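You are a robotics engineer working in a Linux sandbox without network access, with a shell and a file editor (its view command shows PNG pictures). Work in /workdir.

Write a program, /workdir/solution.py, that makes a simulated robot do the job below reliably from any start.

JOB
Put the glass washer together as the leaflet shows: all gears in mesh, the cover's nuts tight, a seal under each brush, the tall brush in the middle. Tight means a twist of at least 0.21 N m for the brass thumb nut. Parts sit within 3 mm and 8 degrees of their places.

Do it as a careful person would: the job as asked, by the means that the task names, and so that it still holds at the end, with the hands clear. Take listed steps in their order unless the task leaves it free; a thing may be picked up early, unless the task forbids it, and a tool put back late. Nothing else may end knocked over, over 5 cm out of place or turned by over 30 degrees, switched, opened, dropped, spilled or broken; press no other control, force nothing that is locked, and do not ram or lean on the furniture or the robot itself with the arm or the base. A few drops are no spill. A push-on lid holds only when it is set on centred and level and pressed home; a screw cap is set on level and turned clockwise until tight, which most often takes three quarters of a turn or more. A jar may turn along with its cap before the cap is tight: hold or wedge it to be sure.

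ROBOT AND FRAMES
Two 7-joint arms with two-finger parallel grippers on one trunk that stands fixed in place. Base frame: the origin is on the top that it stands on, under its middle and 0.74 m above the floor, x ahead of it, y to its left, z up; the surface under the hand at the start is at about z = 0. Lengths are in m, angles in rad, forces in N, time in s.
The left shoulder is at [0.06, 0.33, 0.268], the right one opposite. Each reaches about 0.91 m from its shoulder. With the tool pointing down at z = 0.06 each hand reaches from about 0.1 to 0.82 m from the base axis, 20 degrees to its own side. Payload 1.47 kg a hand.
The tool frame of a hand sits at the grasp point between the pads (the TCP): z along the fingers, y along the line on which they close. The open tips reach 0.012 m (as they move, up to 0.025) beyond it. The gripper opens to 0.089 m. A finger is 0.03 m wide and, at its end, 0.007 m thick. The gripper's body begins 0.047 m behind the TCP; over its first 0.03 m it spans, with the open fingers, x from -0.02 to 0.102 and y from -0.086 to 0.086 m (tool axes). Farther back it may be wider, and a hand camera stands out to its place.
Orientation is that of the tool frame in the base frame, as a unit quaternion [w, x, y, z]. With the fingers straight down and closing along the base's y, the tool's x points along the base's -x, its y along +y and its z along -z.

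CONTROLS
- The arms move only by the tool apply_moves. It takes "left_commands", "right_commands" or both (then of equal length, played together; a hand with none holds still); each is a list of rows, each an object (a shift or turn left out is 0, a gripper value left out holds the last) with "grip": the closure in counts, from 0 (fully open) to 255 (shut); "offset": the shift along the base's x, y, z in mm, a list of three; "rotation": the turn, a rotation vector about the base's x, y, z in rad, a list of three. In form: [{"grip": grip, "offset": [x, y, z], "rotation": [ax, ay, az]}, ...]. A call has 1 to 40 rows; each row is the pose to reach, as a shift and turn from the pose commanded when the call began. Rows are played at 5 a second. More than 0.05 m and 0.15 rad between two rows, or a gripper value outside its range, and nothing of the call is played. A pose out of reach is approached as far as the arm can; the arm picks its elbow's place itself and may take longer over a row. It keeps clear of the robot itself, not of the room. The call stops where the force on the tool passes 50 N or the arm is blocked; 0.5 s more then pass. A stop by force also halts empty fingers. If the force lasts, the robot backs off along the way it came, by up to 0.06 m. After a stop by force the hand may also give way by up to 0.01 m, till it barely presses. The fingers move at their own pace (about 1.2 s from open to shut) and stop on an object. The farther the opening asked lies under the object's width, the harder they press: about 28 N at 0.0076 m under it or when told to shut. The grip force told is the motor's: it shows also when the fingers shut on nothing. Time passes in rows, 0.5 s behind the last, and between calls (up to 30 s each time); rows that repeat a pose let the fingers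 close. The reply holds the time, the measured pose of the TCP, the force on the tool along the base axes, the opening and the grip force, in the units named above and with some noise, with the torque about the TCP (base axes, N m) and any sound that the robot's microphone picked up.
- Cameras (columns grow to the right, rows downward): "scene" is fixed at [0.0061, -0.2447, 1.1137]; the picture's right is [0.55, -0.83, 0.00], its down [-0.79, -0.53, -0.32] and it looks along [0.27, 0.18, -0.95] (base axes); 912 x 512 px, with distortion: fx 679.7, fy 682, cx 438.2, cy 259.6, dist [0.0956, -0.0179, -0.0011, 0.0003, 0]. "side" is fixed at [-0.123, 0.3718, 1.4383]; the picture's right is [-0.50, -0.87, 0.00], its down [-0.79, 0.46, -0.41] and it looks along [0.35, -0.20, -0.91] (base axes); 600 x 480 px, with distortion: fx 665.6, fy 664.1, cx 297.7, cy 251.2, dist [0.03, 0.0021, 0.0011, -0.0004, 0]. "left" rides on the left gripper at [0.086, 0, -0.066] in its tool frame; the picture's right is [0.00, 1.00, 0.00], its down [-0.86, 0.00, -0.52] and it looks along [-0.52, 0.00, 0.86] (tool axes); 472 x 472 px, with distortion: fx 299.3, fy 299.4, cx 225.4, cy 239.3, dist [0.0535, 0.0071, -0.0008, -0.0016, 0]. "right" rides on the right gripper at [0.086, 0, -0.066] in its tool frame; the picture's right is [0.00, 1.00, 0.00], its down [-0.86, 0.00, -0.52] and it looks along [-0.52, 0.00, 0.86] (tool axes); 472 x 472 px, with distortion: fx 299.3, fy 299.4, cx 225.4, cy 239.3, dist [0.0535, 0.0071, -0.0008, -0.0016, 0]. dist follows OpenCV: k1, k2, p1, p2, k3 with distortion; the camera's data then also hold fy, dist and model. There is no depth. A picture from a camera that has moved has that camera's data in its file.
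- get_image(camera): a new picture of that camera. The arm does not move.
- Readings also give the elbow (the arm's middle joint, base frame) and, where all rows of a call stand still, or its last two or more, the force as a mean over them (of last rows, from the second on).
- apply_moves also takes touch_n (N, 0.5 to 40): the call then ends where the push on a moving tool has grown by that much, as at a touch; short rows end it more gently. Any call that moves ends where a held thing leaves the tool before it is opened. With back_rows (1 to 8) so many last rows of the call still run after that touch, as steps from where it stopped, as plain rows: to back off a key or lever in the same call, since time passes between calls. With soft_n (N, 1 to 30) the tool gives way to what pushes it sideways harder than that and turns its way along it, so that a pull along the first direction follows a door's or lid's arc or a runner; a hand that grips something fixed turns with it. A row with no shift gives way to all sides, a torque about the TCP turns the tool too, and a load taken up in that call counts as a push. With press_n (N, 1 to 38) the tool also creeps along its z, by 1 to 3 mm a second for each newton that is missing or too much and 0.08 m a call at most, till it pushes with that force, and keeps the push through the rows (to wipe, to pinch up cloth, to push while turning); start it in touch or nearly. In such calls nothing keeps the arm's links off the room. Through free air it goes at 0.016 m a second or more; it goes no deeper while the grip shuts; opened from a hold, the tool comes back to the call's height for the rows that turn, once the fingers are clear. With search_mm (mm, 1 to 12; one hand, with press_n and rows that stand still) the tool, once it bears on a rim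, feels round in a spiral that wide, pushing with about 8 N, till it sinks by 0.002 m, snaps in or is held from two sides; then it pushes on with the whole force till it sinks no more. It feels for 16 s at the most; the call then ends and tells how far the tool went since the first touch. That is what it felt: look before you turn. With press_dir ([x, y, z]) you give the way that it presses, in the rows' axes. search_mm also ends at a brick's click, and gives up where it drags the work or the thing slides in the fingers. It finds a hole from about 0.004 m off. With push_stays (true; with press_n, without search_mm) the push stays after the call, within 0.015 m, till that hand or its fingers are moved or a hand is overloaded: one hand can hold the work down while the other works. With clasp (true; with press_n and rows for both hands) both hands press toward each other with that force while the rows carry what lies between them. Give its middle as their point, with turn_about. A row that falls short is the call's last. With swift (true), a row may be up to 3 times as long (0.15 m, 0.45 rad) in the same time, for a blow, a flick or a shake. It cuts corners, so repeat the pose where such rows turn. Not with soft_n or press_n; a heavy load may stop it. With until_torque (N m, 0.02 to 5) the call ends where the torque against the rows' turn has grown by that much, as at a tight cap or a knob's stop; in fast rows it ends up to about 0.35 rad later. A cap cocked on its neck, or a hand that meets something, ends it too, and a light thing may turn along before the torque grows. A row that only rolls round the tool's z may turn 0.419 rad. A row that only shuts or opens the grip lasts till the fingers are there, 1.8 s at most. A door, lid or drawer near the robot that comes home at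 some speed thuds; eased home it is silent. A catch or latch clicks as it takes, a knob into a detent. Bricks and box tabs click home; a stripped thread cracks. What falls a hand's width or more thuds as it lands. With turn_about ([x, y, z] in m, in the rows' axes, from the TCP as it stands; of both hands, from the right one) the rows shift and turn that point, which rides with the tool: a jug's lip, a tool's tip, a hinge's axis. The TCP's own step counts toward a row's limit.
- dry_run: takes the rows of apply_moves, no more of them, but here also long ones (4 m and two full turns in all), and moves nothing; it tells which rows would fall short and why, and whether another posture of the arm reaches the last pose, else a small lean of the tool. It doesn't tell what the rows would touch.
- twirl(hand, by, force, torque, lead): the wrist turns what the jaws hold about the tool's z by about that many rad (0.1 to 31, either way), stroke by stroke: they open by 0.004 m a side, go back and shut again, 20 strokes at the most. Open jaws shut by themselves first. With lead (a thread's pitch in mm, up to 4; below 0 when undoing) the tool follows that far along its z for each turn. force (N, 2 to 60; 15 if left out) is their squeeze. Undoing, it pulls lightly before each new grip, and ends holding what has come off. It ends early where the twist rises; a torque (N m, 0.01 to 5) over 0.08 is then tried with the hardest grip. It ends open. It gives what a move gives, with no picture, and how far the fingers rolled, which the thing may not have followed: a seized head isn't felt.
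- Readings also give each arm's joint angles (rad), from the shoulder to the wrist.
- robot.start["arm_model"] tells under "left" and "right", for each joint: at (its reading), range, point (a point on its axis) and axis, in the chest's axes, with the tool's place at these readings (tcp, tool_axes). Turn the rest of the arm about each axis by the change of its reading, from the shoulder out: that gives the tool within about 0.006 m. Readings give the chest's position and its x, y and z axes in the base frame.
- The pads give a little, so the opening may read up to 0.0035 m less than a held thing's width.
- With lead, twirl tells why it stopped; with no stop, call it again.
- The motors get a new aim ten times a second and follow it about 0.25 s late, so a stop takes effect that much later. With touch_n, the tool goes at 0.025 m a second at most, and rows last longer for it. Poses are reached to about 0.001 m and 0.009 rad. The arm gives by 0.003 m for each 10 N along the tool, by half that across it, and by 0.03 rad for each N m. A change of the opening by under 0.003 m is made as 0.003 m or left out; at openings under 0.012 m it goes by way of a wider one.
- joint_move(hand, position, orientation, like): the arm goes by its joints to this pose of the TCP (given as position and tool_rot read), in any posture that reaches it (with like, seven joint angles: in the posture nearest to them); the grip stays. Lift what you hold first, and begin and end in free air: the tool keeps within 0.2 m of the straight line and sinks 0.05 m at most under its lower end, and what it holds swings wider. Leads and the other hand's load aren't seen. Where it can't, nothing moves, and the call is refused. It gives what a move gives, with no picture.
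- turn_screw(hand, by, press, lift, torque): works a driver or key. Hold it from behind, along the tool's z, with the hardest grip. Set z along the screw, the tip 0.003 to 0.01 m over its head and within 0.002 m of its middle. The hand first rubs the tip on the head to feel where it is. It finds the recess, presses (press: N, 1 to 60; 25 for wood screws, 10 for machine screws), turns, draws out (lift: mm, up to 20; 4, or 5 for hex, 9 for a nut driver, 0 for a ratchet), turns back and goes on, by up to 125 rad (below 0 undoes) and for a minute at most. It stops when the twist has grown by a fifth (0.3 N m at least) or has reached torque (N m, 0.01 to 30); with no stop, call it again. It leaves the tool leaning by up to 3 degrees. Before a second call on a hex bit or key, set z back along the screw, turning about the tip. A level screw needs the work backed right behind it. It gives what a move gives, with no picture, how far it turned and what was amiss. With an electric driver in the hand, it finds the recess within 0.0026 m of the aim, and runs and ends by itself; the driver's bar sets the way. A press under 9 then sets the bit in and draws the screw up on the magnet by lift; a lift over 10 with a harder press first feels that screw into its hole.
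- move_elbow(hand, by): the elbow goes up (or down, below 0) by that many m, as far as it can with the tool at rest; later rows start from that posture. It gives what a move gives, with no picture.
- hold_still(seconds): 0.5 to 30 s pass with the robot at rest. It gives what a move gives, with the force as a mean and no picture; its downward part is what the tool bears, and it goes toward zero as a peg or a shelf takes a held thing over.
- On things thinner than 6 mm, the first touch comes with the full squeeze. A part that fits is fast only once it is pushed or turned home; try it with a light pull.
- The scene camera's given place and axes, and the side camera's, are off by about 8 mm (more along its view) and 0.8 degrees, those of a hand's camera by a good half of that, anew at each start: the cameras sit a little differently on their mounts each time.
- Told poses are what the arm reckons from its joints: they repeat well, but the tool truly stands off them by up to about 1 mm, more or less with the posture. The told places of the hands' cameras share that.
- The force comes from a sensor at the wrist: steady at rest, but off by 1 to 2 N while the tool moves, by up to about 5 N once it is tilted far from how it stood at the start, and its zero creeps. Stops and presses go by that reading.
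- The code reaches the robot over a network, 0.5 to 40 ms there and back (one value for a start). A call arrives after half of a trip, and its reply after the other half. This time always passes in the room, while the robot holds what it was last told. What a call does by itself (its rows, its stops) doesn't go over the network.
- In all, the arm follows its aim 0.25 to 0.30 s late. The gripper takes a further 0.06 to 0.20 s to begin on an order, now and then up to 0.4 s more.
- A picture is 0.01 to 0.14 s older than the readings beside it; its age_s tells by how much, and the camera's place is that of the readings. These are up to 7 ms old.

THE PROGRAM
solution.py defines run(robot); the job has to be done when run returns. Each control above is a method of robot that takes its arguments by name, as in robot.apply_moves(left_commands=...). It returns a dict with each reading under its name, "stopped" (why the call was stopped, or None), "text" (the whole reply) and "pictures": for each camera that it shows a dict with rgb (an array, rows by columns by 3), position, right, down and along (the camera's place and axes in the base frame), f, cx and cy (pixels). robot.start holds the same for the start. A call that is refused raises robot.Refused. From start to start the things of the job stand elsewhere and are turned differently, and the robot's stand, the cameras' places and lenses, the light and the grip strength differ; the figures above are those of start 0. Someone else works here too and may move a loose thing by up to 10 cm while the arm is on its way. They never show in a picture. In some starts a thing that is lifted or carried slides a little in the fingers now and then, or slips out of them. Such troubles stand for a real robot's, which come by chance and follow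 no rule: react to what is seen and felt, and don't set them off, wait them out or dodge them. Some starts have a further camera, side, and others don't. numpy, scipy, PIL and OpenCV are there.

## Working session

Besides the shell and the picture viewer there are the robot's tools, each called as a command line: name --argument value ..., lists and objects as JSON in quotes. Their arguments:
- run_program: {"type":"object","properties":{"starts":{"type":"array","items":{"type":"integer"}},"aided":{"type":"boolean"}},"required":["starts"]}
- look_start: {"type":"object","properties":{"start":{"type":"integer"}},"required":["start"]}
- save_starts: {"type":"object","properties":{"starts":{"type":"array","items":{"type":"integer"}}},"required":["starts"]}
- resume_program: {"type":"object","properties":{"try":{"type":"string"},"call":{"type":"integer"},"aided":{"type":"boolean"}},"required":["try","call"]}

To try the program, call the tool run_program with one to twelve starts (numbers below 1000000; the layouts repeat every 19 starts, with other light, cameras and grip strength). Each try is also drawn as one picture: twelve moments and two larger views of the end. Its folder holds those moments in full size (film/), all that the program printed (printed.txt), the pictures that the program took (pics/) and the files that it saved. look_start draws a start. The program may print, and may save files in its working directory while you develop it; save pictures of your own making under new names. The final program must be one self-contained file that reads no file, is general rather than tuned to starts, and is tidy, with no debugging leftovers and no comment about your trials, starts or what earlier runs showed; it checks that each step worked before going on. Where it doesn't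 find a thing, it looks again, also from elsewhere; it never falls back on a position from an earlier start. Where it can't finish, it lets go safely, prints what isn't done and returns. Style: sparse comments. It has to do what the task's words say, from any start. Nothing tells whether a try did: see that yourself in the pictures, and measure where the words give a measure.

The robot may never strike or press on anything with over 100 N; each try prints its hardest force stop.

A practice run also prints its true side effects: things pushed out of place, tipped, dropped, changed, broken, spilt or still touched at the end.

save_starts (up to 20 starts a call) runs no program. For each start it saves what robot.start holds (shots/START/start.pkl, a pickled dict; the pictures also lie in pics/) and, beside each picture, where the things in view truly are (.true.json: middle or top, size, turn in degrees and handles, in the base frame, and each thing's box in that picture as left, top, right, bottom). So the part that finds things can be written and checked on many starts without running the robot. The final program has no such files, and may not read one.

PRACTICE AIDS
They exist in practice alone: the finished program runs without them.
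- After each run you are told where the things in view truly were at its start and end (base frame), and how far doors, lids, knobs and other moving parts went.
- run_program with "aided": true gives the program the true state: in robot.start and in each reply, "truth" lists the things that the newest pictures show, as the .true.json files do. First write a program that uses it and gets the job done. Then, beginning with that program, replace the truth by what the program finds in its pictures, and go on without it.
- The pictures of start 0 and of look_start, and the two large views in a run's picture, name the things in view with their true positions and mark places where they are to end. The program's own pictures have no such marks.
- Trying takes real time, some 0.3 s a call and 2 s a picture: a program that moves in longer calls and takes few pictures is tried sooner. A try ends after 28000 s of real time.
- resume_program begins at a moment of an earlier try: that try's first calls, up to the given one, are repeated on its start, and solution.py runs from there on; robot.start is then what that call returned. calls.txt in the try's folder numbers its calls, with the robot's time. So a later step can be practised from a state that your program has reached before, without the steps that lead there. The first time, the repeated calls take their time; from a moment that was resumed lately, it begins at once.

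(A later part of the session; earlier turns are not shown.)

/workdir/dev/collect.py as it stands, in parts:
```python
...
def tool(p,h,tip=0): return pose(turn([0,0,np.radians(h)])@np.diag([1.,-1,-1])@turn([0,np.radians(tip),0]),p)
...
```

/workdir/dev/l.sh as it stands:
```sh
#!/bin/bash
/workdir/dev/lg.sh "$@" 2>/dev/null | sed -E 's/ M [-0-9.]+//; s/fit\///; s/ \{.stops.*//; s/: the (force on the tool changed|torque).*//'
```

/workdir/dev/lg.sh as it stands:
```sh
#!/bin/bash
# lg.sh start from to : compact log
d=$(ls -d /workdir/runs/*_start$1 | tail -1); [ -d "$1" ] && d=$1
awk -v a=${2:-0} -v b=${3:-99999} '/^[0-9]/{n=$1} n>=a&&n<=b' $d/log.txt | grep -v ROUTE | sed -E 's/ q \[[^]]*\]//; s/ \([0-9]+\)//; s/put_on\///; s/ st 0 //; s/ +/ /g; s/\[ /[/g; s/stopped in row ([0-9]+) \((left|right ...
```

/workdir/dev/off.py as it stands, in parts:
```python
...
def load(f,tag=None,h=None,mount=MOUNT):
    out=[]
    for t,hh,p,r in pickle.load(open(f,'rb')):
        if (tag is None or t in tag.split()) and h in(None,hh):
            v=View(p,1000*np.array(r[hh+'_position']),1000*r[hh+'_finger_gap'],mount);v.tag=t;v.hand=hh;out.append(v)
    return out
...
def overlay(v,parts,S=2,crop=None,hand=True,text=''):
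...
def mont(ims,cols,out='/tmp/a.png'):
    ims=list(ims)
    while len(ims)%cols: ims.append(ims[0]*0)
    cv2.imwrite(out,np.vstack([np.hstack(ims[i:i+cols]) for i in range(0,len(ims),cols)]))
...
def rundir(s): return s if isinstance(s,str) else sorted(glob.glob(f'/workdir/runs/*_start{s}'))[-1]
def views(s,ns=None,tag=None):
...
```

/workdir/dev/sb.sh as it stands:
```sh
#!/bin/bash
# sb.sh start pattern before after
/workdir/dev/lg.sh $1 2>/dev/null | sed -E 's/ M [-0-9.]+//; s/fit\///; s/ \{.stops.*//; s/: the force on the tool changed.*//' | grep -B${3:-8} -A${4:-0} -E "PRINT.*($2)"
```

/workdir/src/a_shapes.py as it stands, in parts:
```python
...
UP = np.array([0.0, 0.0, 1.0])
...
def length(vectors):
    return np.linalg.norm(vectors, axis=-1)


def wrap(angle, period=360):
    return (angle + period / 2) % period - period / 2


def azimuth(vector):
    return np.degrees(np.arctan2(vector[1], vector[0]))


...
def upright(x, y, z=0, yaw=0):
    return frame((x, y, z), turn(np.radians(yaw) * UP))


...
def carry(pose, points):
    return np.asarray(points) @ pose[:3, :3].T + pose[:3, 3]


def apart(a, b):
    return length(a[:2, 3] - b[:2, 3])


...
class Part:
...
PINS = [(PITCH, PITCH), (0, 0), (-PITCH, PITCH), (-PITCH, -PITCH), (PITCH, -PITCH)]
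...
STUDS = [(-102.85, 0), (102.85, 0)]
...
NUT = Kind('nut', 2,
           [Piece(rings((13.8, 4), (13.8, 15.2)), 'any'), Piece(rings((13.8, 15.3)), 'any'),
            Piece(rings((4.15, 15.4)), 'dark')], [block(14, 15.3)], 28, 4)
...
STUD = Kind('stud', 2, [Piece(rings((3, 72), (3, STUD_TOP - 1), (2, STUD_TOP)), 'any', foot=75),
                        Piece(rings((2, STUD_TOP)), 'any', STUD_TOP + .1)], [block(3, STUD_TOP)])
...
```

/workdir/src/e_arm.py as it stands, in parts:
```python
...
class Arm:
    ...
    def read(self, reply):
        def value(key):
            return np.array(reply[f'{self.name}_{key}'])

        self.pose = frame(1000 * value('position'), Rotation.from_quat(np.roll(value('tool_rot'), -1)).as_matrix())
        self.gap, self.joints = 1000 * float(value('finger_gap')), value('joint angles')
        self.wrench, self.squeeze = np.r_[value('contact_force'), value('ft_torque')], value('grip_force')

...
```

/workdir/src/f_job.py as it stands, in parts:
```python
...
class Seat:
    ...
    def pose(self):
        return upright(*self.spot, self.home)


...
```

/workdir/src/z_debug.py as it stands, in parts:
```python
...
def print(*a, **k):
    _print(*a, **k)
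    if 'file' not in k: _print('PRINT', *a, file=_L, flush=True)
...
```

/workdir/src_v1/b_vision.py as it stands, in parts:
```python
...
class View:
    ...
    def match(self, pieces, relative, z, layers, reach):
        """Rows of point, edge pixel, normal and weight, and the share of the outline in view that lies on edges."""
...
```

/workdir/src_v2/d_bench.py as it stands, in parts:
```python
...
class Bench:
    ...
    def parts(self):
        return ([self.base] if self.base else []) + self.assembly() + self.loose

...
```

```bash
cd /workdir/dev; export OMP_NUM_THREADS=1 OPENBLAS_NUM_THREADS=1; cat > /tmp/t.py <<'E'
from off import *
V=views(58,[284,304])
v=V[284];base=v.parts[0]
studs=[Part(STUD,base.pose@upright(*p)) for p in STUDS]
print([s.position for s in studs])
s=min(studs,key=lambda s:apart(s.pose,v.tool))
ld=Part(NUT,v.tool@v.load.pose)
c=(s.position+UP*80,500)
mont([overlay(v,[],4,c,False),overlay(v,[s,ld],4,c),overlay(V[304],[],6,c,False)],3)
E
PYTHONPATH=. python /tmp/t.py; grep -h "MEASURE.*stud" ../runs/019*/log.txt | awk '{$1=$2=$3=$4=$5="";print}' | sed 's/.*moved//'
```

```text
 [ 0.46 -0.3 ] -0.00 share 0.73
 [ 0.28 -0.65] 0.00 share 0.59
 [0.35 0.86] -0.00 share 0.71
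 [1.16 3.68] -0.00 share 0.58
 [-0.85 0.14] 0.00 share 0.58
 [-0. 0.17] 0.00 share 0.70
 [ 0.33 -0.35] -0.00 share 0.72
 [ 0.19 -0.55] 0.00 share 0.53
 [0.11 0.63] -0.00 share 0.68
 [-0.08 0.25] 0.00 share 0.67
 [-0.57 0.75] 0.00 share 0.66
 [0.01 0.39] -0.00 share 0.56
 [ 0.06 -1.96] 0.00 share 0.62
 [-0.57 -2.34] -0.00 share 0.54
 [-0.44 0.18] 0.00 share 0.70
 [-0.08 -0.11] -0.00 share 0.70
 [1.2 0.4] 0.00 share 0.62
 [ 1.75 -0.03] 0.00 share 0.69
 [-0.77 0.29] -0.00 share 0.72
 [-1.09 0.9 ] -0.00 share 0.62Traceback (most recent call last):
  File "/tmp/t.py", line 1, in <module>
    from off import *
  File "/workdir/dev/off.py", line 3, in <module>
    for f in sorted(glob.glob('/workdir/src/[a-y]_*.py')): exec(compile(open(f).read(),f,'exec'))
                                                           ~~~~^^^^^^^^^^^^^^^^^^^^^^^^^^^^^^^^^^
  File "/workdir/src/a_shapes.py", line 5, in <module>
    import cv2
ModuleNotFoundError: No module named 'cv2'
```

View /tmp/a.png

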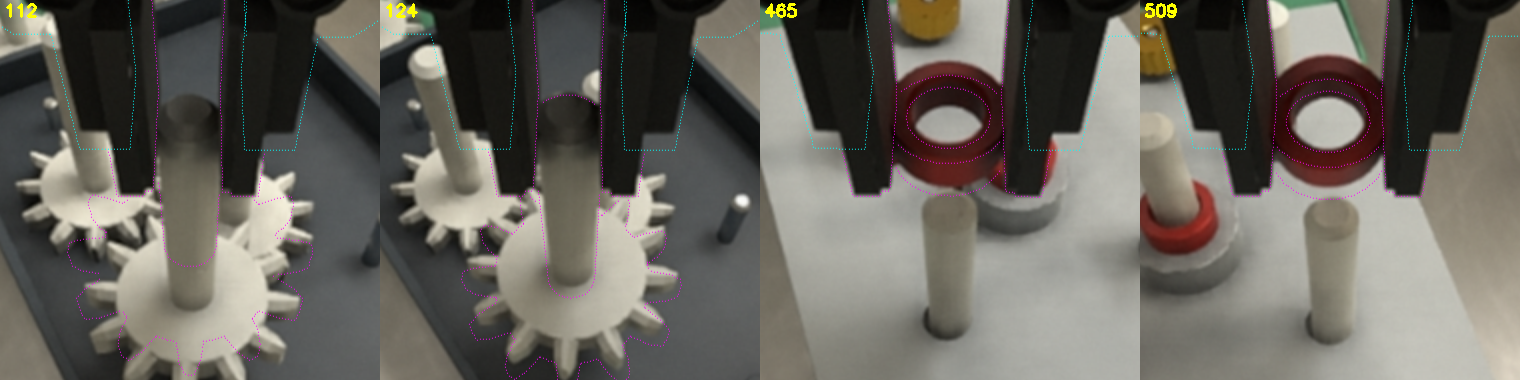

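```bash
cd /workdir/dev; cat > py <<'E'
#!/bin/bash
# py < script : runs a script with off.py loaded
cd /workdir/dev; export OMP_NUM_THREADS=1 OPENBLAS_NUM_THREADS=1
f=/workdir/dev/_t$$.py; (echo "from off import *; import off"; cat) > $f; python $f "$@"; rm $f
E
chmod +x py; tail -n +2 /tmp/t.py | ./py
```

```text
[array([404.41,  -6.11,   0.  ]), array([207.67,  53.94,   0.  ])]
```

View /tmp/a.png

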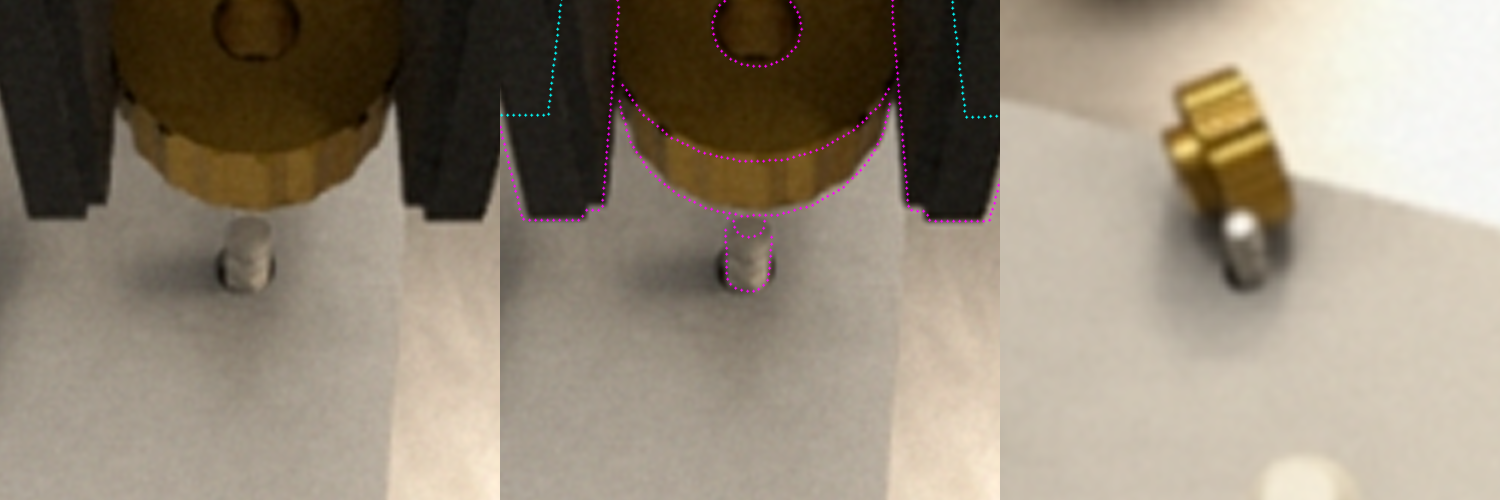

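```bash
cd /workdir; for s in 57 58 59 60 61 62 63 64 65 66; do echo "== $s"; dev/l.sh $s | grep -A4 -B1 "MEASURE.*stud" | grep -E "HELD|MEASURE|insert/(settle|lower|feel)" | cut -c1-110; done
```

```text
== 57
 HELD 192 nut [-0.01 0. -0.71] [-0. 1. -0.] share 0.90
 MEASURE 192 stud slack 3 [382.5 41.43 0. ] moved [0.46 -0.3 ] -0.00 share 0.73
193 283.0 r insert/settle [382.7 41.5 123.5] h42.9/-0.3 gap 27.8 g 22.4 F [-0.2 -0.2 -0.5] 
194 285.5 r insert/lower [383.2 41.8 106.9] h42.9/-0.2 gap 25.9 g 23.3 F [0. -0.4 0.5]STOP8
 HELD 259 nut [0. 0.01 0.05] [-0. 2. 0.] share 0.92
 MEASURE 259 stud slack 3 [178.11 65.81 0. ] moved [0.28 -0.65] 0.00 share 0.59
260 396.2 r insert/settle [177.8 65.2 123.9] h78.0/-0.0 gap 25.9 g 23.1 F [-0.2 -0.5 -0.7] 
261 397.0 r insert/settle [178.3 66.1 123.8] h78.0/-0.0 gap 25.9 g 22.9 F [-0.3 -0.5 -0.7] 
262 398.8 r insert/lower [178.4 66.6 115.2] h78.0/-0.0 gap 25.9 g 22.9 F [-0.4 -0.3 -0.7]STOP6
263 401.4 r insert/feel_for_hole [177.9 65.7 107.9] h78.0/0.2 gap 25.9 g 22.9 F [-0.4 0.1 0.1]STOP2: it sank a
== 58
 HELD 209 nut [-0. -0.01 -0.25] [-0. 1. 0.] share 0.90
 MEASURE 209 stud slack 3 [404.76 -5.25 0. ] moved [0.35 0.86] -0.00 share 0.71
210 301.7 r insert/settle [404.7 -5.3 124.1] h53.1/0.0 gap 27.2 g 28.3 F [0.4 0.1 0.1] 
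211 303.7 r insert/lower [404.9 -5.4 108.8] h53.1/0.2 gap 26.0 g 27.6 F [0.3 0. 0.7]STOP7
 HELD 284 nut [0.16 -0. -0.63] [0. 1. -0.] share 0.87
 MEASURE 284 stud slack 3 [208.83 57.62 0. ] moved [1.16 3.68] -0.00 share 0.58
285 416.7 r insert/settle [208.6 56. 126.2] h78.2/14.9 gap 28.0 g 27.8 F [0.3 -0.1 -0.3] 
286 418.8 r insert/lower [209. 59.4 109.7] h78.2/15.5 gap 28.0 g 27.6 F [-1.3 2.9 7.3] 
== 59
 HELD 219 nut [-0.01 -0.02 -0.25] [-0. 1. 0.] share 0.88
 MEASURE 219 stud slack 3 [169.96 6.7 0. ] moved [-0.85 0.14] 0.00 share 0.58
220 327.1 r insert/settle [169.5 7. 123.7] h59.7/0.1 gap 27.6 g 21.1 F [0.2 0.1 -1. ] 
221 329.8 r insert/lower [170.8 8. 104.8] h59.7/0.1 gap 25.9 g 20.6 F [0.7 0.5 -0.4]STOP8
 HELD 287 nut [-0.01 0.02 -0.22] [0. 1. 0.] share 0.88
 MEASURE 287 stud slack 3 [375.78 24.03 0. ] moved [-0. 0.17] 0.00 share 0.70
288 440.3 r insert/settle [375.5 23.7 123.1] h34.9/-0.0 gap 27.3 g 20.7 F [0.1 -0.1 -1. ] 
289 442.4 r insert/lower [375.8 23.9 109.1] h34.9/-0.0 gap 25.9 g 21.2 F [-0.1 -0.1 -1.1]STOP8
== 60
 HELD 201 nut [-0. 0.01 -0.37] [-0. 1. 0.] share 0.91
 MEASURE 201 stud slack 3 [417.92 162.88 0. ] moved [0.33 -0.35] -0.00 share 0.72
202 303.8 r insert/settle [417.9 162.7 123.3] h45.2/0.0 gap 27.6 g 27.2 F [-0.2 -0.2 -1. ] 
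203 306.1 r insert/lower [417.8 162.8 107.6] h45.2/0.0 gap 27.6 g 28.2 F [-0.3 -0.8 0. ]STOP8
 HELD 275 nut [0. -0.01 -0.29] [-0. 2. -0.] share 0.92
 MEASURE 275 stud slack 3 [224.58 92.06 0. ] moved [0.19 -0.55] 0.00 share 0.53
276 423.1 r insert/settle [224. 92.3 122.4] h80.3/-0.2 gap 27.6 g 27.4 F [-0.4 0. -0.6] 
277 425.4 r insert/lower [224.8 93.2 107.3] h80.3/-0.2 gap 26.0 g 27.6 F [-0.5 -0.4 0.2]STOP8
== 61
 HELD 221 nut [-0. -0.03 -0.11] [0. 1. 0.] share 0.90
 MEASURE 221 stud slack 3 [410.43 6.99 0. ] moved [0.11 0.63] -0.00 share 0.68
222 321.4 r insert/settle [410.8 7.5 123.4] h52.2/-0.1 gap 27.6 g 28.2 F [-0.1 0.3 -1.2] 
223 323.9 r insert/lower [411.3 8.1 106.9] h52.2/0.2 gap 26.1 g 27.8 F [-0.4 0.4 0.1]STOP8
 HELD 288 nut [-0. -0.01 0.09] [-0. 1. -0.] share 0.92
 MEASURE 288 stud slack 3 [204.66 -0.78 0. ] moved [-0.08 0.25] 0.00 share 0.67
289 432.9 r insert/settle [205. -0.2 123.8] h67.0/-0.0 gap 27.6 g 28.1 F [-0.2 0.2 -1. ] 
290 435.1 r insert/lower [204.8 -0.4 107.7] h66.9/-0.0 gap 26.1 g 27.5 F [0.3 0.2 0.2]STOP8
== 62
 HELD 200 nut [-0. 0.03 -0.09] [0. 1. 0.] share 0.91
 MEASURE 200 stud slack 3 [180.9 -95.76 0. ] moved [-0.57 0.75] 0.00 share 0.66
201 292.8 r insert/settle [181. -95.7 123.3] h75.0/-0.3 gap 25.9 g 27.9 F [-0.2 0.1 -0.7] 
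202 294.5 r insert/lower [181.2 -95.8 114.7] h75.0/-0.2 gap 25.9 g 27.5 F [0.1 0.2 -0.5]STOP6
203 312.0 r insert/feel_for_hole [180.6 -96.5 106.1] h73.9/0.3 gap 25.6 g 27.8 F [12.1 -6.2 3.6] {'the right t
204 313.1 r insert/lower [180.6 -96.5 106. ] h73.9/0.3 gap 25.6 g 27.7 F [0.4 -0.7 0. ]STOP2
 HELD 269 nut [-0.01 0.02 -0.29] [0. 0. 0.] share 0.90
 MEASURE 269 stud slack 3 [379.96 -42.07 0. ] moved [0.01 0.39] -0.00 share 0.56
270 424.2 r insert/settle [379.9 -42.4 124.7] h55.5/0.1 gap 27.2 g 28.0 F [0. -0.2 -0.4] 
271 426.4 r insert/lower [379.9 -42.4 108.6] h55.0/0.1 gap 26.5 g 28.4 F [-1.2 -0.3 0.7]STOP8
== 63
 HELD 215 nut [-0.01 0.02 -0.12] [0. 1. 0.] share 0.93
 MEASURE 215 stud slack 3 [287.77 252.6 0. ] moved [0.06 -1.96] 0.00 share 0.62
216 342.8 r insert/settle [287.9 252. 123.3] h82.5/-0.1 gap 27.9 g 28.0 F [0.8 0.2 -0.7] 
217 345.2 r insert/lower [287.6 251.8 106.4] h82.3/-0.1 gap 26.0 g 27.8 F [0.7 0.3 0.4]STOP8
 HELD 283 nut [-0. 0.02 -0.22] [0. 1. 0.] share 0.92
 MEASURE 283 stud slack 3 [295.5 46.69 0. ] moved [-0.57 -2.34] -0.00 share 0.54
284 456.1 r insert/settle [295.8 45.9 123.7] h67.0/-0.2 gap 27.6 g 27.7 F [0.4 0.2 -0.4] 
285 458.4 r insert/lower [295.8 46.7 108.1] h66.9/-0.1 gap 26.0 g 28.3 F [0.2 0.1 0.8]STOP8
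== 64
 HELD 197 nut [-0.01 -0.02 -0.06] [-0. 1. -0.] share 0.91
 MEASURE 197 stud slack 3 [285.78 51.17 0. ] moved [-0.44 0.18] 0.00 share 0.70
198 296.5 r insert/settle [286.4 51.1 123.6] h54.4/-0.2 gap 27.6 g 28.3 F [0.2 0.1 -0.6] 
199 298.8 r insert/lower [286.6 52.2 106.6] h54.5/-0.1 gap 26.0 g 28.3 F [2.4 4.1 -3.2]STOP8
 HELD 265 nut [-0. 0.01 -0.27] [-0. 1. -0.] share 0.95
 MEASURE 265 stud slack 3 [491.84 49.69 0. ] moved [-0.08 -0.11] -0.00 share 0.70
266 414.4 r insert/settle [491.2 49.4 123.2] h49.5/-0.2 gap 27.2 g 28.2 F [0. 0.4 -0.2] 
267 416.7 r insert/lower [491.1 49.2 108. ] h49.2/-0.1 gap 26.8 g 28.3 F [-0.4 0.6 0.8]STOP8
== 65
 HELD 202 nut [-0. 0.11 -0.18] [-0. 2. -0.] share 0.88
 MEASURE 202 stud slack 3 [194.2 62.95 0. ] moved [1.2 0.4] 0.00 share 0.62
203 295.3 r insert/settle [194.6 63.9 123.9] h68.7/0.0 gap 27.5 g 28.0 F [0.5 -0.2 -0.3] 
204 296.0 r insert/settle [194.4 62.2 122.9] h68.7/-0.2 gap 27.5 g 28.2 F [0.4 -0.3 -0.1] 
205 296.8 r insert/settle [194.5 63.3 124. ] h68.7/0.0 gap 27.5 g 28.4 F [0.4 -0.3 0. ] 
206 299.1 r insert/lower [194.5 63.7 107.2] h68.7/-0.2 gap 26.0 g 27.8 F [0.5 -0.7 0.8]STOP8
 HELD 271 nut [-0.01 0.03 0.06] [0. 1. 0.] share 0.90
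 MEASURE 271 stud slack 3 [392.23 4.91 0. ] moved [1.75 -0.03] 0.00 share 0.69
272 411.4 r insert/settle [392.5 4.9 123.9] h43.8/-0.1 gap 26.0 g 27.7 F [0.3 -0.4 -0.4] 
273 413.5 r insert/lower [391.8 4.6 107.9] h43.9/-0.1 gap 26.0 g 27.9 F [-0.1 -0.6 0.7]STOP8
== 66
 HELD 203 nut [-0. -0.05 -0.38] [0. 1. 0.] share 0.90
 MEASURE 203 stud slack 3 [375.64 147.86 0. ] moved [-0.77 0.29] -0.00 share 0.72
204 312.9 r insert/settle [376.2 147.9 123.9] h47.2/0.2 gap 27.9 g 26.5 F [-0.4 0.6 -0.2] 
205 315.3 r insert/lower [375.8 147.7 108.1] h47.2/0.2 gap 27.5 g 27.4 F [-0.2 0.9 1.1]STOP8
 HELD 278 nut [-0.01 -0.02 -0.59] [0. 1. 0.] share 0.88
 MEASURE 278 stud slack 3 [169.92 159.36 0. ] moved [-1.09 0.9 ] -0.00 share 0.62
279 431.4 r insert/settle [170. 159.2 124. ] h91.6/-0.1 gap 27.3 g 26.6 F [-0.1 1. 0.5] 
280 433.6 r insert/lower [169.9 159.1 107.2] h91.3/-0.2 gap 26.8 g 27.5 F [-0.6 1.5 0.5]STOP8
```

```bash
cd /workdir; for s in 57 58 59 60 61 62 63 64 65 66; do echo "== $s $(grep -h "MEASURE.*base slack 1.5" runs/019_start$s/log.txt | sed 's/.*moved//; s/share//' | tr '\n' '|' | tr -s ' ')"; done; grep -c feel_for_hole runs/019*/log.txt
```

```text
== 57  [ 0.23 -0.55] -0.09 0.86| [ 0.36 -0.29] -0.07 0.83| [ 0.54 -0.25] -0.06 0.93| [ 0.51 -0.48] -0.05 0.82| [0.52 0.17] -0.05 0.91| [0.52 0.2 ] -0.11 0.95|
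== 58  [0.21 1.06] 0.09 0.89| [0.27 1.2 ] 0.16 0.84| [0.43 1.15] 0.06 0.82| [0.43 0.99] 0.09 0.82| [0.85 1.2 ] 0.12 0.82| [0.55 1.52] 0.06 0.85|
== 59  [-0.04 0.52] -0.10 0.81| [-0.23 0.8 ] 0.06 0.85| [ 3.55 -2.3 ] -2.55 0.50| [-0.39 0.56] 0.01 0.90| [-1.16 -2.48] -1.35 0.77| [-0.25 0.51] 0.11 0.97| [-0.03 0.4 ] -0.00 0.91|
== 60  [ 0.14 -0.48] 0.00 0.89| [ 0.5 -0.26] 0.05 0.84| [ 0.38 -0.27] -0.01 0.92| [ 0.79 -0.27] 0.06 0.91| [0.34 0.15] 0.02 0.93| [0.33 0.39] 0.02 0.81|
== 61  [-0.01 0.29] 0.15 0.91| [0.19 0.45] 0.17 0.90| [-0.11 1.02] 0.09 0.94| [0.51 0.41] 0.14 0.81| [0.38 0.33] 0.17 0.77| [-0.02 0.91] 0.09 0.95| [ 1.12 -4.61] 0.28 0.54|
== 62  [0.23 0.65] 0.01 0.69| [-0.06 1.01] -0.09 0.76| [0.07 1.05] -0.08 0.94| [-0.52 1.01] -0.17 0.91| [-0.08 1.05] -0.13 0.95| [0.19 0.76] -0.02 0.94|
== 63  [ 0.75 -2.02] 0.03 0.88| [ 0.11 -2.05] -0.05 0.86| [ 0.42 -1.76] -0.10 0.89| [ 0.15 -2.08] -0.16 0.90| [ 0.23 -1.47] -0.14 0.94| [-0.09 -1.55] -0.16 0.94| [-0.2 2.57] -0.17 0.93| [0.12 2.57] -0.19 0.93|
== 64  [-0.28 -0.05] -0.11 0.79| [-0.32 -0.01] -0.02 0.88| [-0.26 0.25] -0.02 0.87| [-0.26 0.36] -0.11 0.92| [0.01 0.08] 0.11 0.96| [-0.22 -0.33] -0.06 0.89|
== 65  [ 1.18 -0.1 ] -0.02 0.72| [1.7 0.75] 0.12 0.82| [1.63 0.08] 0.03 0.84| [1.54 0.62] 0.01 0.73| [1.43 0.42] 0.05 0.86| [ 1.22 -0.08] 0.13 0.88|
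== 66  [-0.85 0.48] -0.03 0.86| [-0.83 0.57] -0.02 0.91| [-0.56 0.67] -0.01 0.95| [-0.27 0.65] -0.03 0.92| [-0.5 0.98] 0.01 0.96| [-0.82 1.03] -0.03 0.96|
runs/019_start57/log.txt:1
runs/019_start58/log.txt:1
runs/019_start59/log.txt:0
runs/019_start60/log.txt:1
runs/019_start61/log.txt:1
runs/019_start62/log.txt:1
runs/019_start63/log.txt:3
runs/019_start64/log.txt:0
runs/019_start65/log.txt:0
runs/019_start66/log.txt:1
runs/019_start67/log.txt:0
runs/019_start68/log.txt:0
```

```bash
cd /workdir/dev; ./py <<'E'
import re
for s in range(57,69):
    d=rundir(s);R=pickle.load(open(d+'/views.pkl','rb'))
    C=[r for r in R if 'circle_base' in r['tag']]
    Br=[r for r in C if r['hand']=='left'][0]['parts'][0][1];Bl=R[-1]['parts'][0][1]
    H={r['n']:r for r in R}
    out=[]
    for l in open(d+'/log.txt'):
        m=re.match(r'  MEASURE (\d+) (base|stud|shaft) slack (1.5|3) \[(.*?)\] moved \[(.*?)\] (\S+) share (\S+)',l)
        if not m: continue
        r=H[int(m[1])];B=Br if r['hand']=='right' else Bl
        p=np.array(m[4].split(),float)[:2]
        c=carry(B,[(*q,0) for q in {'base':[(0,0)],'stud':STUDS,'shaft':PINS}[m[2]]])[:,:2]
        e=p-c[length(c-p).argmin()]
        out.append('%s%s(%.1f,%.1f)'%(r['hand'][0],m[2][:2],*e))
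    print(s,(Br-Bl)[:2,3],'%.2f'%wrap(azimuth(Br[:,0])-azimuth(Bl[:,0])),' '.join(out))
E
```

```text
57 [ 0.45 -0.29] -0.09 rba(-0.2,-0.3) rba(-0.1,0.0) rba(0.1,0.0) rba(0.1,-0.2) rba(0.1,0.5) rba(0.1,0.5) rst(0.0,0.1) rst(-0.2,-0.5) rsh(-0.7,-0.4) rsh(-0.4,-0.2) rsh(0.2,-0.2) rsh(-0.1,0.1) rsh(-0.3,0.5) rsh(-0.2,0.4) lsh(-0.4,0.0) lsh(-0.3,0.7) lsh(0.1,-0.1) rsh(-0.5,0.3)
58 [0.53 1.01] 0.09 rba(-0.3,0.0) rba(-0.3,0.2) rba(-0.1,0.1) rba(-0.1,-0.0) rba(0.3,0.2) rba(0.0,0.5) rst(-0.2,-0.3) rst(0.7,2.8)
59 [-0.33  0.37] -0.01 rba(0.3,0.1) rba(0.1,0.4) rba(3.9,-2.7) rba(-0.1,0.2) rba(-0.8,-2.9) rba(0.1,0.1) rba(0.3,0.0) rst(-0.5,-0.2) rst(0.3,-0.2) rsh(-0.2,-0.7) rsh(-0.3,-1.4) rsh(-0.2,-0.5) rsh(-0.1,0.1) rsh(0.7,-0.1) rsh(0.3,-0.4) lsh(-0.1,-0.3) lsh(-1.6,2.0) lsh(0.7,-3.9) rsh(0.3,-0.4)
60 [ 0.41 -0.08] 0.00 rba(-0.3,-0.4) rba(0.1,-0.2) rba(-0.0,-0.2) rba(0.4,-0.2) rba(-0.1,0.2) rba(-0.1,0.5) rst(-0.1,-0.3) rst(-0.2,-0.5) rsh(-0.5,-1.1) rsh(0.2,-0.3) rsh(0.4,-0.0) rsh(-0.3,-0.5) rsh(0.0,-0.1) rsh(-0.4,0.1) lsh(-2.0,-3.3) lsh(1.2,1.2) lsh(1.9,1.9) rsh(-0.4,0.1)
61 [-0.28  0.34] 0.09 rba(0.3,-0.1) rba(0.5,0.1) rba(0.2,0.7) rba(0.8,0.1) rba(0.7,-0.0) rba(0.3,0.6) rba(1.4,-5.0) rst(0.4,0.1) rst(0.2,0.1) rsh(-0.2,0.1) rsh(0.2,-0.8) rsh(0.2,0.3) rsh(0.1,0.2) rsh(0.8,0.6)
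62 [-0.16  0.8 ] -0.08 rba(0.4,-0.1) rba(0.1,0.2) rba(0.2,0.2) rba(-0.4,0.2) rba(0.1,0.2) rba(0.4,-0.0) rst(-0.4,-0.2) rst(0.1,-0.3) rsh(-0.2,-1.2) rsh(-0.1,-0.1) rsh(0.1,-0.2) rsh(-0.2,-0.0) rsh(0.7,-0.2) rsh(0.2,-0.8) lsh(0.1,-0.7) lsh(-1.5,1.3) lsh(0.7,1.0) rsh(0.2,-0.8)
63 [ 0.46 -1.83] 0.03 rba(0.3,-0.2) rba(-0.3,-0.2) rba(-0.0,0.1) rba(-0.3,-0.2) rba(-0.2,0.4) rba(-0.5,0.3) rba(-0.7,4.4) rba(-0.3,4.4) rst(-0.3,-0.1) rst(-1.1,-0.5) rsh(-0.5,-0.4) rsh(-0.6,-0.3) rsh(-0.7,-0.1) rsh(-0.4,-0.2) rsh(-0.6,0.6)
64 [-0.37  0.02] -0.02 rba(0.1,-0.1) rba(0.0,-0.0) rba(0.1,0.2) rba(0.1,0.3) rba(0.4,0.1) rba(0.1,-0.4) rst(-0.1,0.1) rst(0.3,-0.1) rsh(0.2,-0.4) rsh(0.2,-0.3) rsh(0.0,0.4) rsh(-0.2,-0.5) rsh(0.3,0.1) rsh(-0.1,0.1) lsh(0.0,-0.3) lsh(-3.1,-1.8) lsh(-0.2,0.8) rsh(0.4,-0.0)
65 [1.09 0.21] 0.02 rba(0.1,-0.3) rba(0.6,0.5) rba(0.5,-0.1) rba(0.4,0.4) rba(0.3,0.2) rba(0.1,-0.3) rst(0.1,0.2) rst(0.7,-0.3) rsh(0.7,-0.0) rsh(0.0,-0.2) rsh(0.1,-0.0) rsh(0.2,0.3) rsh(0.2,0.2) rsh(-1.1,-0.2) lsh(1.0,0.4) lsh(0.2,0.4) lsh(0.1,0.0) rsh(-1.1,-0.2)
66 [-0.59  0.8 ] -0.02 rba(-0.3,-0.3) rba(-0.2,-0.2) rba(0.0,-0.1) rba(0.3,-0.1) rba(0.1,0.2) rba(-0.2,0.2) rst(-0.2,-0.5) rst(-0.5,0.1) rsh(-0.7,-0.5) rsh(-0.3,-0.6) rsh(-0.2,-1.0) rsh(-0.3,-0.2) rsh(-0.5,0.0) rsh(0.6,-0.8) lsh(0.3,-0.3) lsh(0.5,0.7) lsh(0.2,0.7) rsh(0.6,-0.8)
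67 [-0.35 -0.3 ] -0.48 
68 [-0.48  0.36] -0.01 
```

```bash
cd /workdir; ls runs | tr '\n' ' '; ls runs/016* runs/006*; cat dev/xbase.py; cat dev/x5.py; python3 - <<'E'
import json,glob
for f in glob.glob('/workdir/shots/0/pics/*scene.true.json'):
    print(open(f).read()[:1500])
E
```

```text
002_start6 003_start0 004_start0 005_start0 006_start0 007_start0 008_start0 008_start1 008_start2 008_start3 009_start10 009_start11 009_start14 009_start15 009_start16 009_start3 009_start4 009_start5 009_start6 009_start7 009_start8 009_start9 010_start19 010_start20 010_start22 010_start26 010_start33 010_start35 011_start15 012_start38 012_start39 012_start41 012_start42 012_start43 012_start44 012_start45 012_start47 012_start49 012_start52 012_start53 012_start54 013_start39 013_start42 013_start43 013_start44 013_start45 013_start52 013_start53 014_start53 015_start53 016_start53 017_start53 018_start53 019_start57 019_start58 019_start59 019_start60 019_start61 019_start62 019_start63 019_start64 019_start65 019_start66 019_start67 019_start68 runs/006_start0:
calls.txt
film
film.png
log.pkl
pics
printed.txt
solution.py

runs/016_start53:
calls.txt
film
film.png
log.txt
pics
printed.txt
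solution.py
views.pkl
x_00_flat.png
x_01_off.png

import json
def snap(arm, name):
    r = arm.robot.get_image(camera=arm.name); p = r['pictures'][arm.name]
    cv2.imwrite(f'x_{len(_V):02d}_{name}.png', p['rgb'][:, :, ::-1]); _V.append(0)
    for t in r.get('truth') or []:
        if 'seal' in t['name'] and t['centre'][2] > .05: _log('   TRUTH', name, {k: v for k, v in t.items() if k != 'name'})
def xarm(robot, name='right'):
    return Arm(robot, name, Bench())
def tru(arm):
    r = arm.robot.get_image(camera=arm.name)
    for t in r.get('truth') or []:
        if 'seal' in t['name'] and t['centre'][2] > .05: _log('   TRUTH', t['centre'], 'tilt', t['tilt'], t['foot_top_z'])
def bear(arm, xy, z, force, step=1.5, gain=1, show=False):
    for _ in range(40):
        e = np.r_[xy - carry(arm.pose, (0, 0, 25))[:2], 0] * gain
        arm.line(frame(e - step * UP) @ arm.aim)
        if show: tru(arm)
        if arm.pose[2, 3] < z or arm.force[2] > force: break

def _rd(x, arm, r): arm.torque = np.array(r[arm.name + '_ft_torque'])
_hook(Arm, 'read', _rd)
def _run(robot):
    arm = xarm(robot); start = arm.aim
    def at(z, x=0, y=0): return at_height(start @ frame((x, y, 0)), z)
    def bear_down(z, force, step):
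        while arm.pose[2, 3] > z and (push := arm.force - zero)[2] < force:
            arm.line(frame(.25 * push * (1, 1, 0) - min(.3 * (force + 5 - push[2]), step) * UP) @ arm.aim, 3)
    for x, z in ((0, 152), (2.2, 161), (-2.8, 161), (1.6, 161)):
        _log('  OFFSET', x, z)
        arm.line(at(168, x)); arm.line(at(z, x), 1 if z < 160 else 3)
        arm.grip(32); tru(arm)
        arm.line(at(176)); arm.grip(8); zero, tz = arm.force, arm.torque
        arm.line(at(169)); bear_down(163.5, 15, 3); tru(arm)
        if arm.pose[2, 3] > 165:
            F, M = arm.force - zero, 1000 * (arm.torque - tz) - np.cross(-25 * UP, arm.force - zero)
            c = np.array([-M[1], M[0], 0]) / F[2]; _log('  OFFSET contact', c)
            for _ in range(6):
                arm.line(frame(2 * c / length(c)) @ arm.aim); tru(arm)
                if arm.pose[2, 3] < 165.3: break
        arm.line(raised(arm.pose, 1)); arm.line(at(176)); tru(arm); arm.grip(32); arm.line(at(157.5)); arm.grip(21); arm.line(at(178), 5); tru(arm)
{"time_s": 0.0, "things": [{"name": "glass washer base", "centre": [0.28, 0.054, 0.044], "size": [0.25, 0.174, 0.088], "yaw": 173.0, "tilt": 0, "foot_top_z": [0.0, 0.088], "box": [288, 152, 470, 335]}, {"name": "gear cover", "centre": [0.386, 0.338, 0.016], "size": [0.25, 0.174, 0.021], "yaw": -85.0, "tilt": 0, "foot_top_z": [0.005, 0.026], "box": [200, 54, 371, 191]}, {"name": "orange drive pinion", "centre": [0.319, -0.383, 0.013], "size": [0.046, 0.046, 0.016], "yaw": -92.0, "tilt": 0, "foot_top_z": [0.005, 0.021], "box": [606, 355, 636, 385]}, {"name": "white brush gear", "centre": [0.234, -0.194, 0.048], "size": [0.066, 0.066, 0.085], "yaw": -92.0, "tilt": 0, "foot_top_z": [0.005, 0.09], "box": [472, 329, 513, 370]}, {"name": "shaft seal", "centre": [0.394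, -0.182, 0.01], "size": [0.025, 0.025, 0.01], "yaw": -92.0, "tilt": 0, "foot_top_z": [0.005, 0.015], "box": [528, 259, 544, 275]}, {"name": "short brush", "centre": [0.219, 0.416, 0.06], "size": [0.052, 0.052, 0.11], "yaw": -85.0, "tilt": 0, "foot_top_z": [0.005, 0.115], "box": [158, 131, 207, 180]}, {"name": "white brush gear", "centre": [0.232, -0.287, 0.048], "size": [0.066, 0.066, 0.085], "yaw": -92.0, "tilt": 0, "foot_top_z": [0.005, 0.09], "box": [520, 362, 563, 404]}, {"name": "shaft seal", "centre": [0.393, -0.237, 0.01], "size": [0.025, 0.025, 0.01], "yaw": -92.0, "tilt": 0, "foot_top_z": [0.005, 0.015], "box": [556, 277, 572, 293]}, {"name": "short brush", "centre": [0.227, 0.324, 0.06], "size": [0.052, 0.052
```

```bash
cd /workdir; grep -l "slipped\|not in the hand" runs/*/printed.txt; for s in 57 61 43; do echo == $s; W=150 dev/sb.sh $s 'slipped|not in the hand' 4 0; done
```

```text
runs/010_start22/printed.txt
runs/010_start33/printed.txt
runs/013_start43/printed.txt
runs/013_start44/printed.txt
runs/019_start57/printed.txt
runs/019_start61/printed.txt
== 57
576 808.3 l take/lower [227.6 324.4 124.3] h-0.1/-14.9 gap 33.7 g 0.1 F [0.5 0.1 -0.1] 
577 809.4 l take/lift/grip [227.6 324.4 124.1] h-0.1/-14.9 gap 21.8 g 22.8 F [0.5 0.3 0.2] 
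578 811.0 l take/lift/rise [227.4 324.4 170.3] h-0.1/-14.8 gap 21.8 g 23.0 F [0.3 -0.1 -0.4] 
579 812.6 l insert/travel [294.7 253.1 232.6] h-42.3/-13.6 gap 0.0 g 18.8 F [0.9 1.9 0.3]stopped (left hand): the held thing left the tool;
PRINT Setback: the short brush slipped out of the hand
--
624 877.4 r take/settle [457.3 -390.6 209. ] h-60.0/40.0 gap 33.7 g 0.0 F [2.4 -0.3 -1.2] 
625 879.8 r take/lower [457.3 -390.9 165.3] h-60.1/40.1 gap 33.7 g 0.0 F [2.4 -0.3 -1.3] 
626 881.0 r take/lift/grip [457.2 -390.9 165.2] h-60.1/40.0 gap 21.5 g 23.1 F [2.4 -0.2 -1.3] 
627 882.3 r take/lift/rise [457.9 -390.8 205.9] h-60.1/40.0 gap 0.0 g 16.3 F [2.8 -0.4 -1.8]STOP5: the held thing left the tool; the comma
PRINT Setback: the tall brush slipped out of the hand
== 61
158 229.3 r take/settle [177.7 -252.2 144.1] h29.2/-30.0 gap 33.6 g 0.1 F [-0.2 1.1 -0.4] 
159 232.3 r take/lower [177.6 -251.8 83.7] h29.2/-30.0 gap 33.6 g 0.0 F [-0.3 0.7 -0.2] 
160 233.6 r take/lift/grip [177.5 -251.7 83.6] h29.7/-30.0 gap 14.1 g 27.7 F [-0.2 0.8 -0.3] 
161 235.5 r take/lift/rise [177.8 -252.1 128.8] h29.7/-30.0 gap 0.0 g 18.6 F [0.1 0.6 -0.7]STOP5: the held thing left the tool; the command
PRINT Setback: the gear slipped out of the hand
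--
500 724.9 r insert/travel [308.1 1.6 191.6] h61.7/0.3 gap 20.4 g 0.1 F [0. 0.5 -0.9] 
501 725.9 r insert [308.1 1.7 191.7] h61.7/0.3 gap 20.4 g 0.0 F [0.2 0.6 -1. ] 
 HELD 502 seal [-0.01 -0.02 7.31] [-0. -0. 0.] share 0.25
 HELD 502 seal [-0.33 0.04 -6.35] [0. -270. -0.] share 0.22
PRINT Setback: the seal is not in the hand as it should be
== 43
497 725.8 r insert/travel [251.2 -119.3 193.1] h35.0/-0.1 gap 19.4 g 0.2 F [0.7 0. 0.7]
498 726.8 r insert [251.3 -119.3 193. ] h35.0/-0.1 gap 19.4 g 0.0 F [0.4 -0.2 0.2]
 HELD 499 seal [-0. -0. -12.27] [-0. -0. -0.] share 0.36
 HELD 499 seal [-6.25 -0.06 -15.27] [-0. -469. 0.] share 0.37
PRINT Setback: the seal is not in the hand as it should be
--
591 845.6 r take/settle [487. -254.4 167.2] h0.0/14.9 gap 33.5 g 0.0 F [0.4 -0.3 0.3]
592 848.0 r take/lower [486.6 -254.7 124.6] h0.0/14.9 gap 33.5 g 0.2 F [0.4 -0.2 0.5]
593 849.3 r take/grip [486.6 -254.7 124.6] h0.0/14.9 gap 21.6 g 28.3 F [0.6 -0.4 0.5]
594 850.7 r take/rise [487.5 -254.4 168. ] h0.0/15.1 gap 0.0 g 20.0 F [0.7 0.1 0.4]STOP5: the held thing left the tool; the commanded pos
PRINT Setback: the short brush slipped out of the hand
```

```bash
cd /workdir; for s in 65 66; do echo == $s; W=150 dev/sb.sh $s 'missed the seal' 7 0; done; for s in 64 65; do echo == $s; dev/l.sh $s | grep -B3 -A1 "STOP.*50 N\|limit" | cut -c1-200; done
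```

```text
== 65
467 675.7 r take/travel [412.5 -176.3 69.2] h-175.1/-0.0 gap 34.0 g 0.1 F [0.3 -0.4 -0.3] 
468 676.7 r take [412.6 -176.2 69.7] h-175.1/-0.2 gap 34.0 g 0.0 F [0.2 -0.5 0. ] 
 MEASURE 469 seal slack 6 [412.63 -176.91 5. ] moved [-0.14 -0.87] -0.00 share 0.93
 MEASURE 469 seal slack 18 [412.63 -176.92 5. ] moved [-0.14 -0.88] -0.00 share 0.93
470 677.6 r take/settle [412.3 -177.2 64.8] h-175.1/-0.1 gap 34.0 g 0.1 F [0.5 -0.2 0.2] 
471 679.5 r take/lower [412.8 -176.9 31.6] h-175.1/-0.1 gap 34.0 g 0.2 F [0.3 -0.6 0.6] 
472 680.9 r take/lift/grip [413.1 -176.6 33.3] h-175.1/-0.2 gap 16.8 g 17.8 F [-0.8 -1. 4.4] 
PRINT Setback: the fingers missed the seal
== 66
366 556.4 r take/travel [397.8 -232.5 70.4] h4.9/-0.2 gap 34.3 g 0.0 F [0.1 1. 1.2] 
367 557.4 r take [397.7 -232.5 70.2] h4.9/-0.1 gap 34.3 g 0.0 F [0. 1. 0.8] 
 MEASURE 368 seal slack 6 [396.58 -232.58 5. ] moved [-1. -0.21] -0.00 share 0.91
 MEASURE 368 seal slack 18 [396.58 -232.58 5. ] moved [-1. -0.22] -0.00 share 0.91
369 558.3 r take/settle [397. -232.5 64.8] h4.9/-0.1 gap 34.3 g 0.1 F [-0.1 0.7 0.9] 
370 560.3 r take/lower [396.8 -232.4 31.7] h4.9/-0.1 gap 34.3 g 0.1 F [-0.1 0.9 0.9] 
371 561.7 r take/lift/grip [396.8 -232.5 32.4] h4.9/-0.1 gap 16.5 g 16.6 F [-0.2 0.9 1.2] 
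PRINT Setback: the fingers missed the seal
== 64
428 629.3 r push_home/bear_down [389.5 50.9 127.6] h64.9/0.2 gap 16.4 g 0.1 F [-1.3 -0.4 7.7] 
429 630.7 r push_home/bear_down [389.4 50.4 123.5] h64.9/0.3 gap 16.8 g 0.3 F [-5.2 -5.5 19.2] 
430 631.9 r push_home/bear_down [389.1 50.4 123.4] h64.9/0.6 gap 17.2 g 2.4 F [-6.3 -6.3 29.4] 
431 634.0 r push_home/bear_down [389.3 50.3 123.1] h65.0/0.8 gap 23.1 g 2.7 F [-1.6 1.1 0.6]STOP2: the force on the tool passed its limit at 50 N (the readings
PRINT Setback: STOP2: the force on the tool passed its limit at 50 N (the readings are from after the stop); the commanded pose is now the measured one
432 634.9 r recover/let_go/grip [389.2 50.9 124. ] h65.1/1.0 gap 32.8 g 0.1 F [0. 0.3 -0.2] 
--
449 657.8 r push_home/bear_down [389. 50.4 132.3] h45.0/0.0 gap 16.8 g 0.1 F [-0.2 0.5 -0.3] 
450 659.2 r push_home/bear_down [389.1 50.5 124. ] h45.0/0.0 gap 16.8 g 0.1 F [-0.8 0. 2.1] 
451 660.5 r push_home/bear_down [389.1 50.6 123.7] h45.0/0.1 gap 17.5 g 1.0 F [-8. -8.2 21.2] 
452 662.3 r push_home/bear_down [388.8 50.6 124. ] h45.0/0.4 gap 18.5 g 0.1 F [-0.1 0.8 -0.3]STOP3: the force on the tool passed its limit at 50 N (the reading
PRINT Setback: STOP3: the force on the tool passed its limit at 50 N (the readings are from after the stop); the commanded pose is now the measured one
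453 663.8 r recover/let_go/rise [389. 50.5 209.6] h44.9/0.7 gap 15.2 g 0.1 F [0. 0.3 -0.5] 
== 65
398 585.4 r push_home/bear_down [293.5 34.5 142.3] h43.8/0.5 gap 16.8 g 0.4 F [-0.6 -0.9 11.9] 
399 586.8 r push_home/bear_down [293.6 34.5 133.5] h43.8/0.5 gap 16.8 g 0.1 F [-1.1 -1.3 12.2] 
400 588.1 r push_home/bear_down [293.3 34.3 124.1] h43.8/0.6 gap 16.8 g 0.1 F [0.9 0.2 10.6] 
401 590.5 r push_home/bear_down [293.2 34.7 123.7] h43.7/0.5 gap 26.0 g 1.1 F [0.4 -0.4 -0.1]STOP4: the force on the tool passed its limit at 50 N (the reading
PRINT Setback: STOP4: the force on the tool passed its limit at 50 N (the readings are from after the stop); the commanded pose is now the measured one
402 591.7 r recover/let_go/grip [293.4 34.9 123.9] h43.7/0.5 gap 35.5 g 0.1 F [0.4 -0.6 -0.1] 
--
511 733.6 r push_home/bear_down [243.4 7. 124.1] h48.7/0.4 gap 16.8 g 0.2 F [-0.5 -1.2 13. ] 
512 734.7 r push_home/bear_down [243. 7.3 115.6] h48.7/0.5 gap 16.8 g 0.1 F [0.6 -0.5 12. ] 
513 736.1 r push_home/bear_down [242.9 7.2 107.7] h48.7/0.4 gap 16.8 g 0.4 F [-0.5 -1.3 14.9] 
514 738.2 r push_home/bear_down [242.3 7.4 107.7] h48.7/0.2 gap 23.1 g 0.1 F [0.5 -0.1 0.1]STOP3: the force on the tool passed its limit at 50 N (the readings
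PRINT Setback: STOP3: the force on the tool passed its limit at 50 N (the readings are from after the stop); the commanded pose is now the measured one
515 740.0 r recover/let_go/rise [243. 7. 210.5] h48.6/0.6 gap 16.3 g 0.1 F [0.3 -0.3 0.1] 
```

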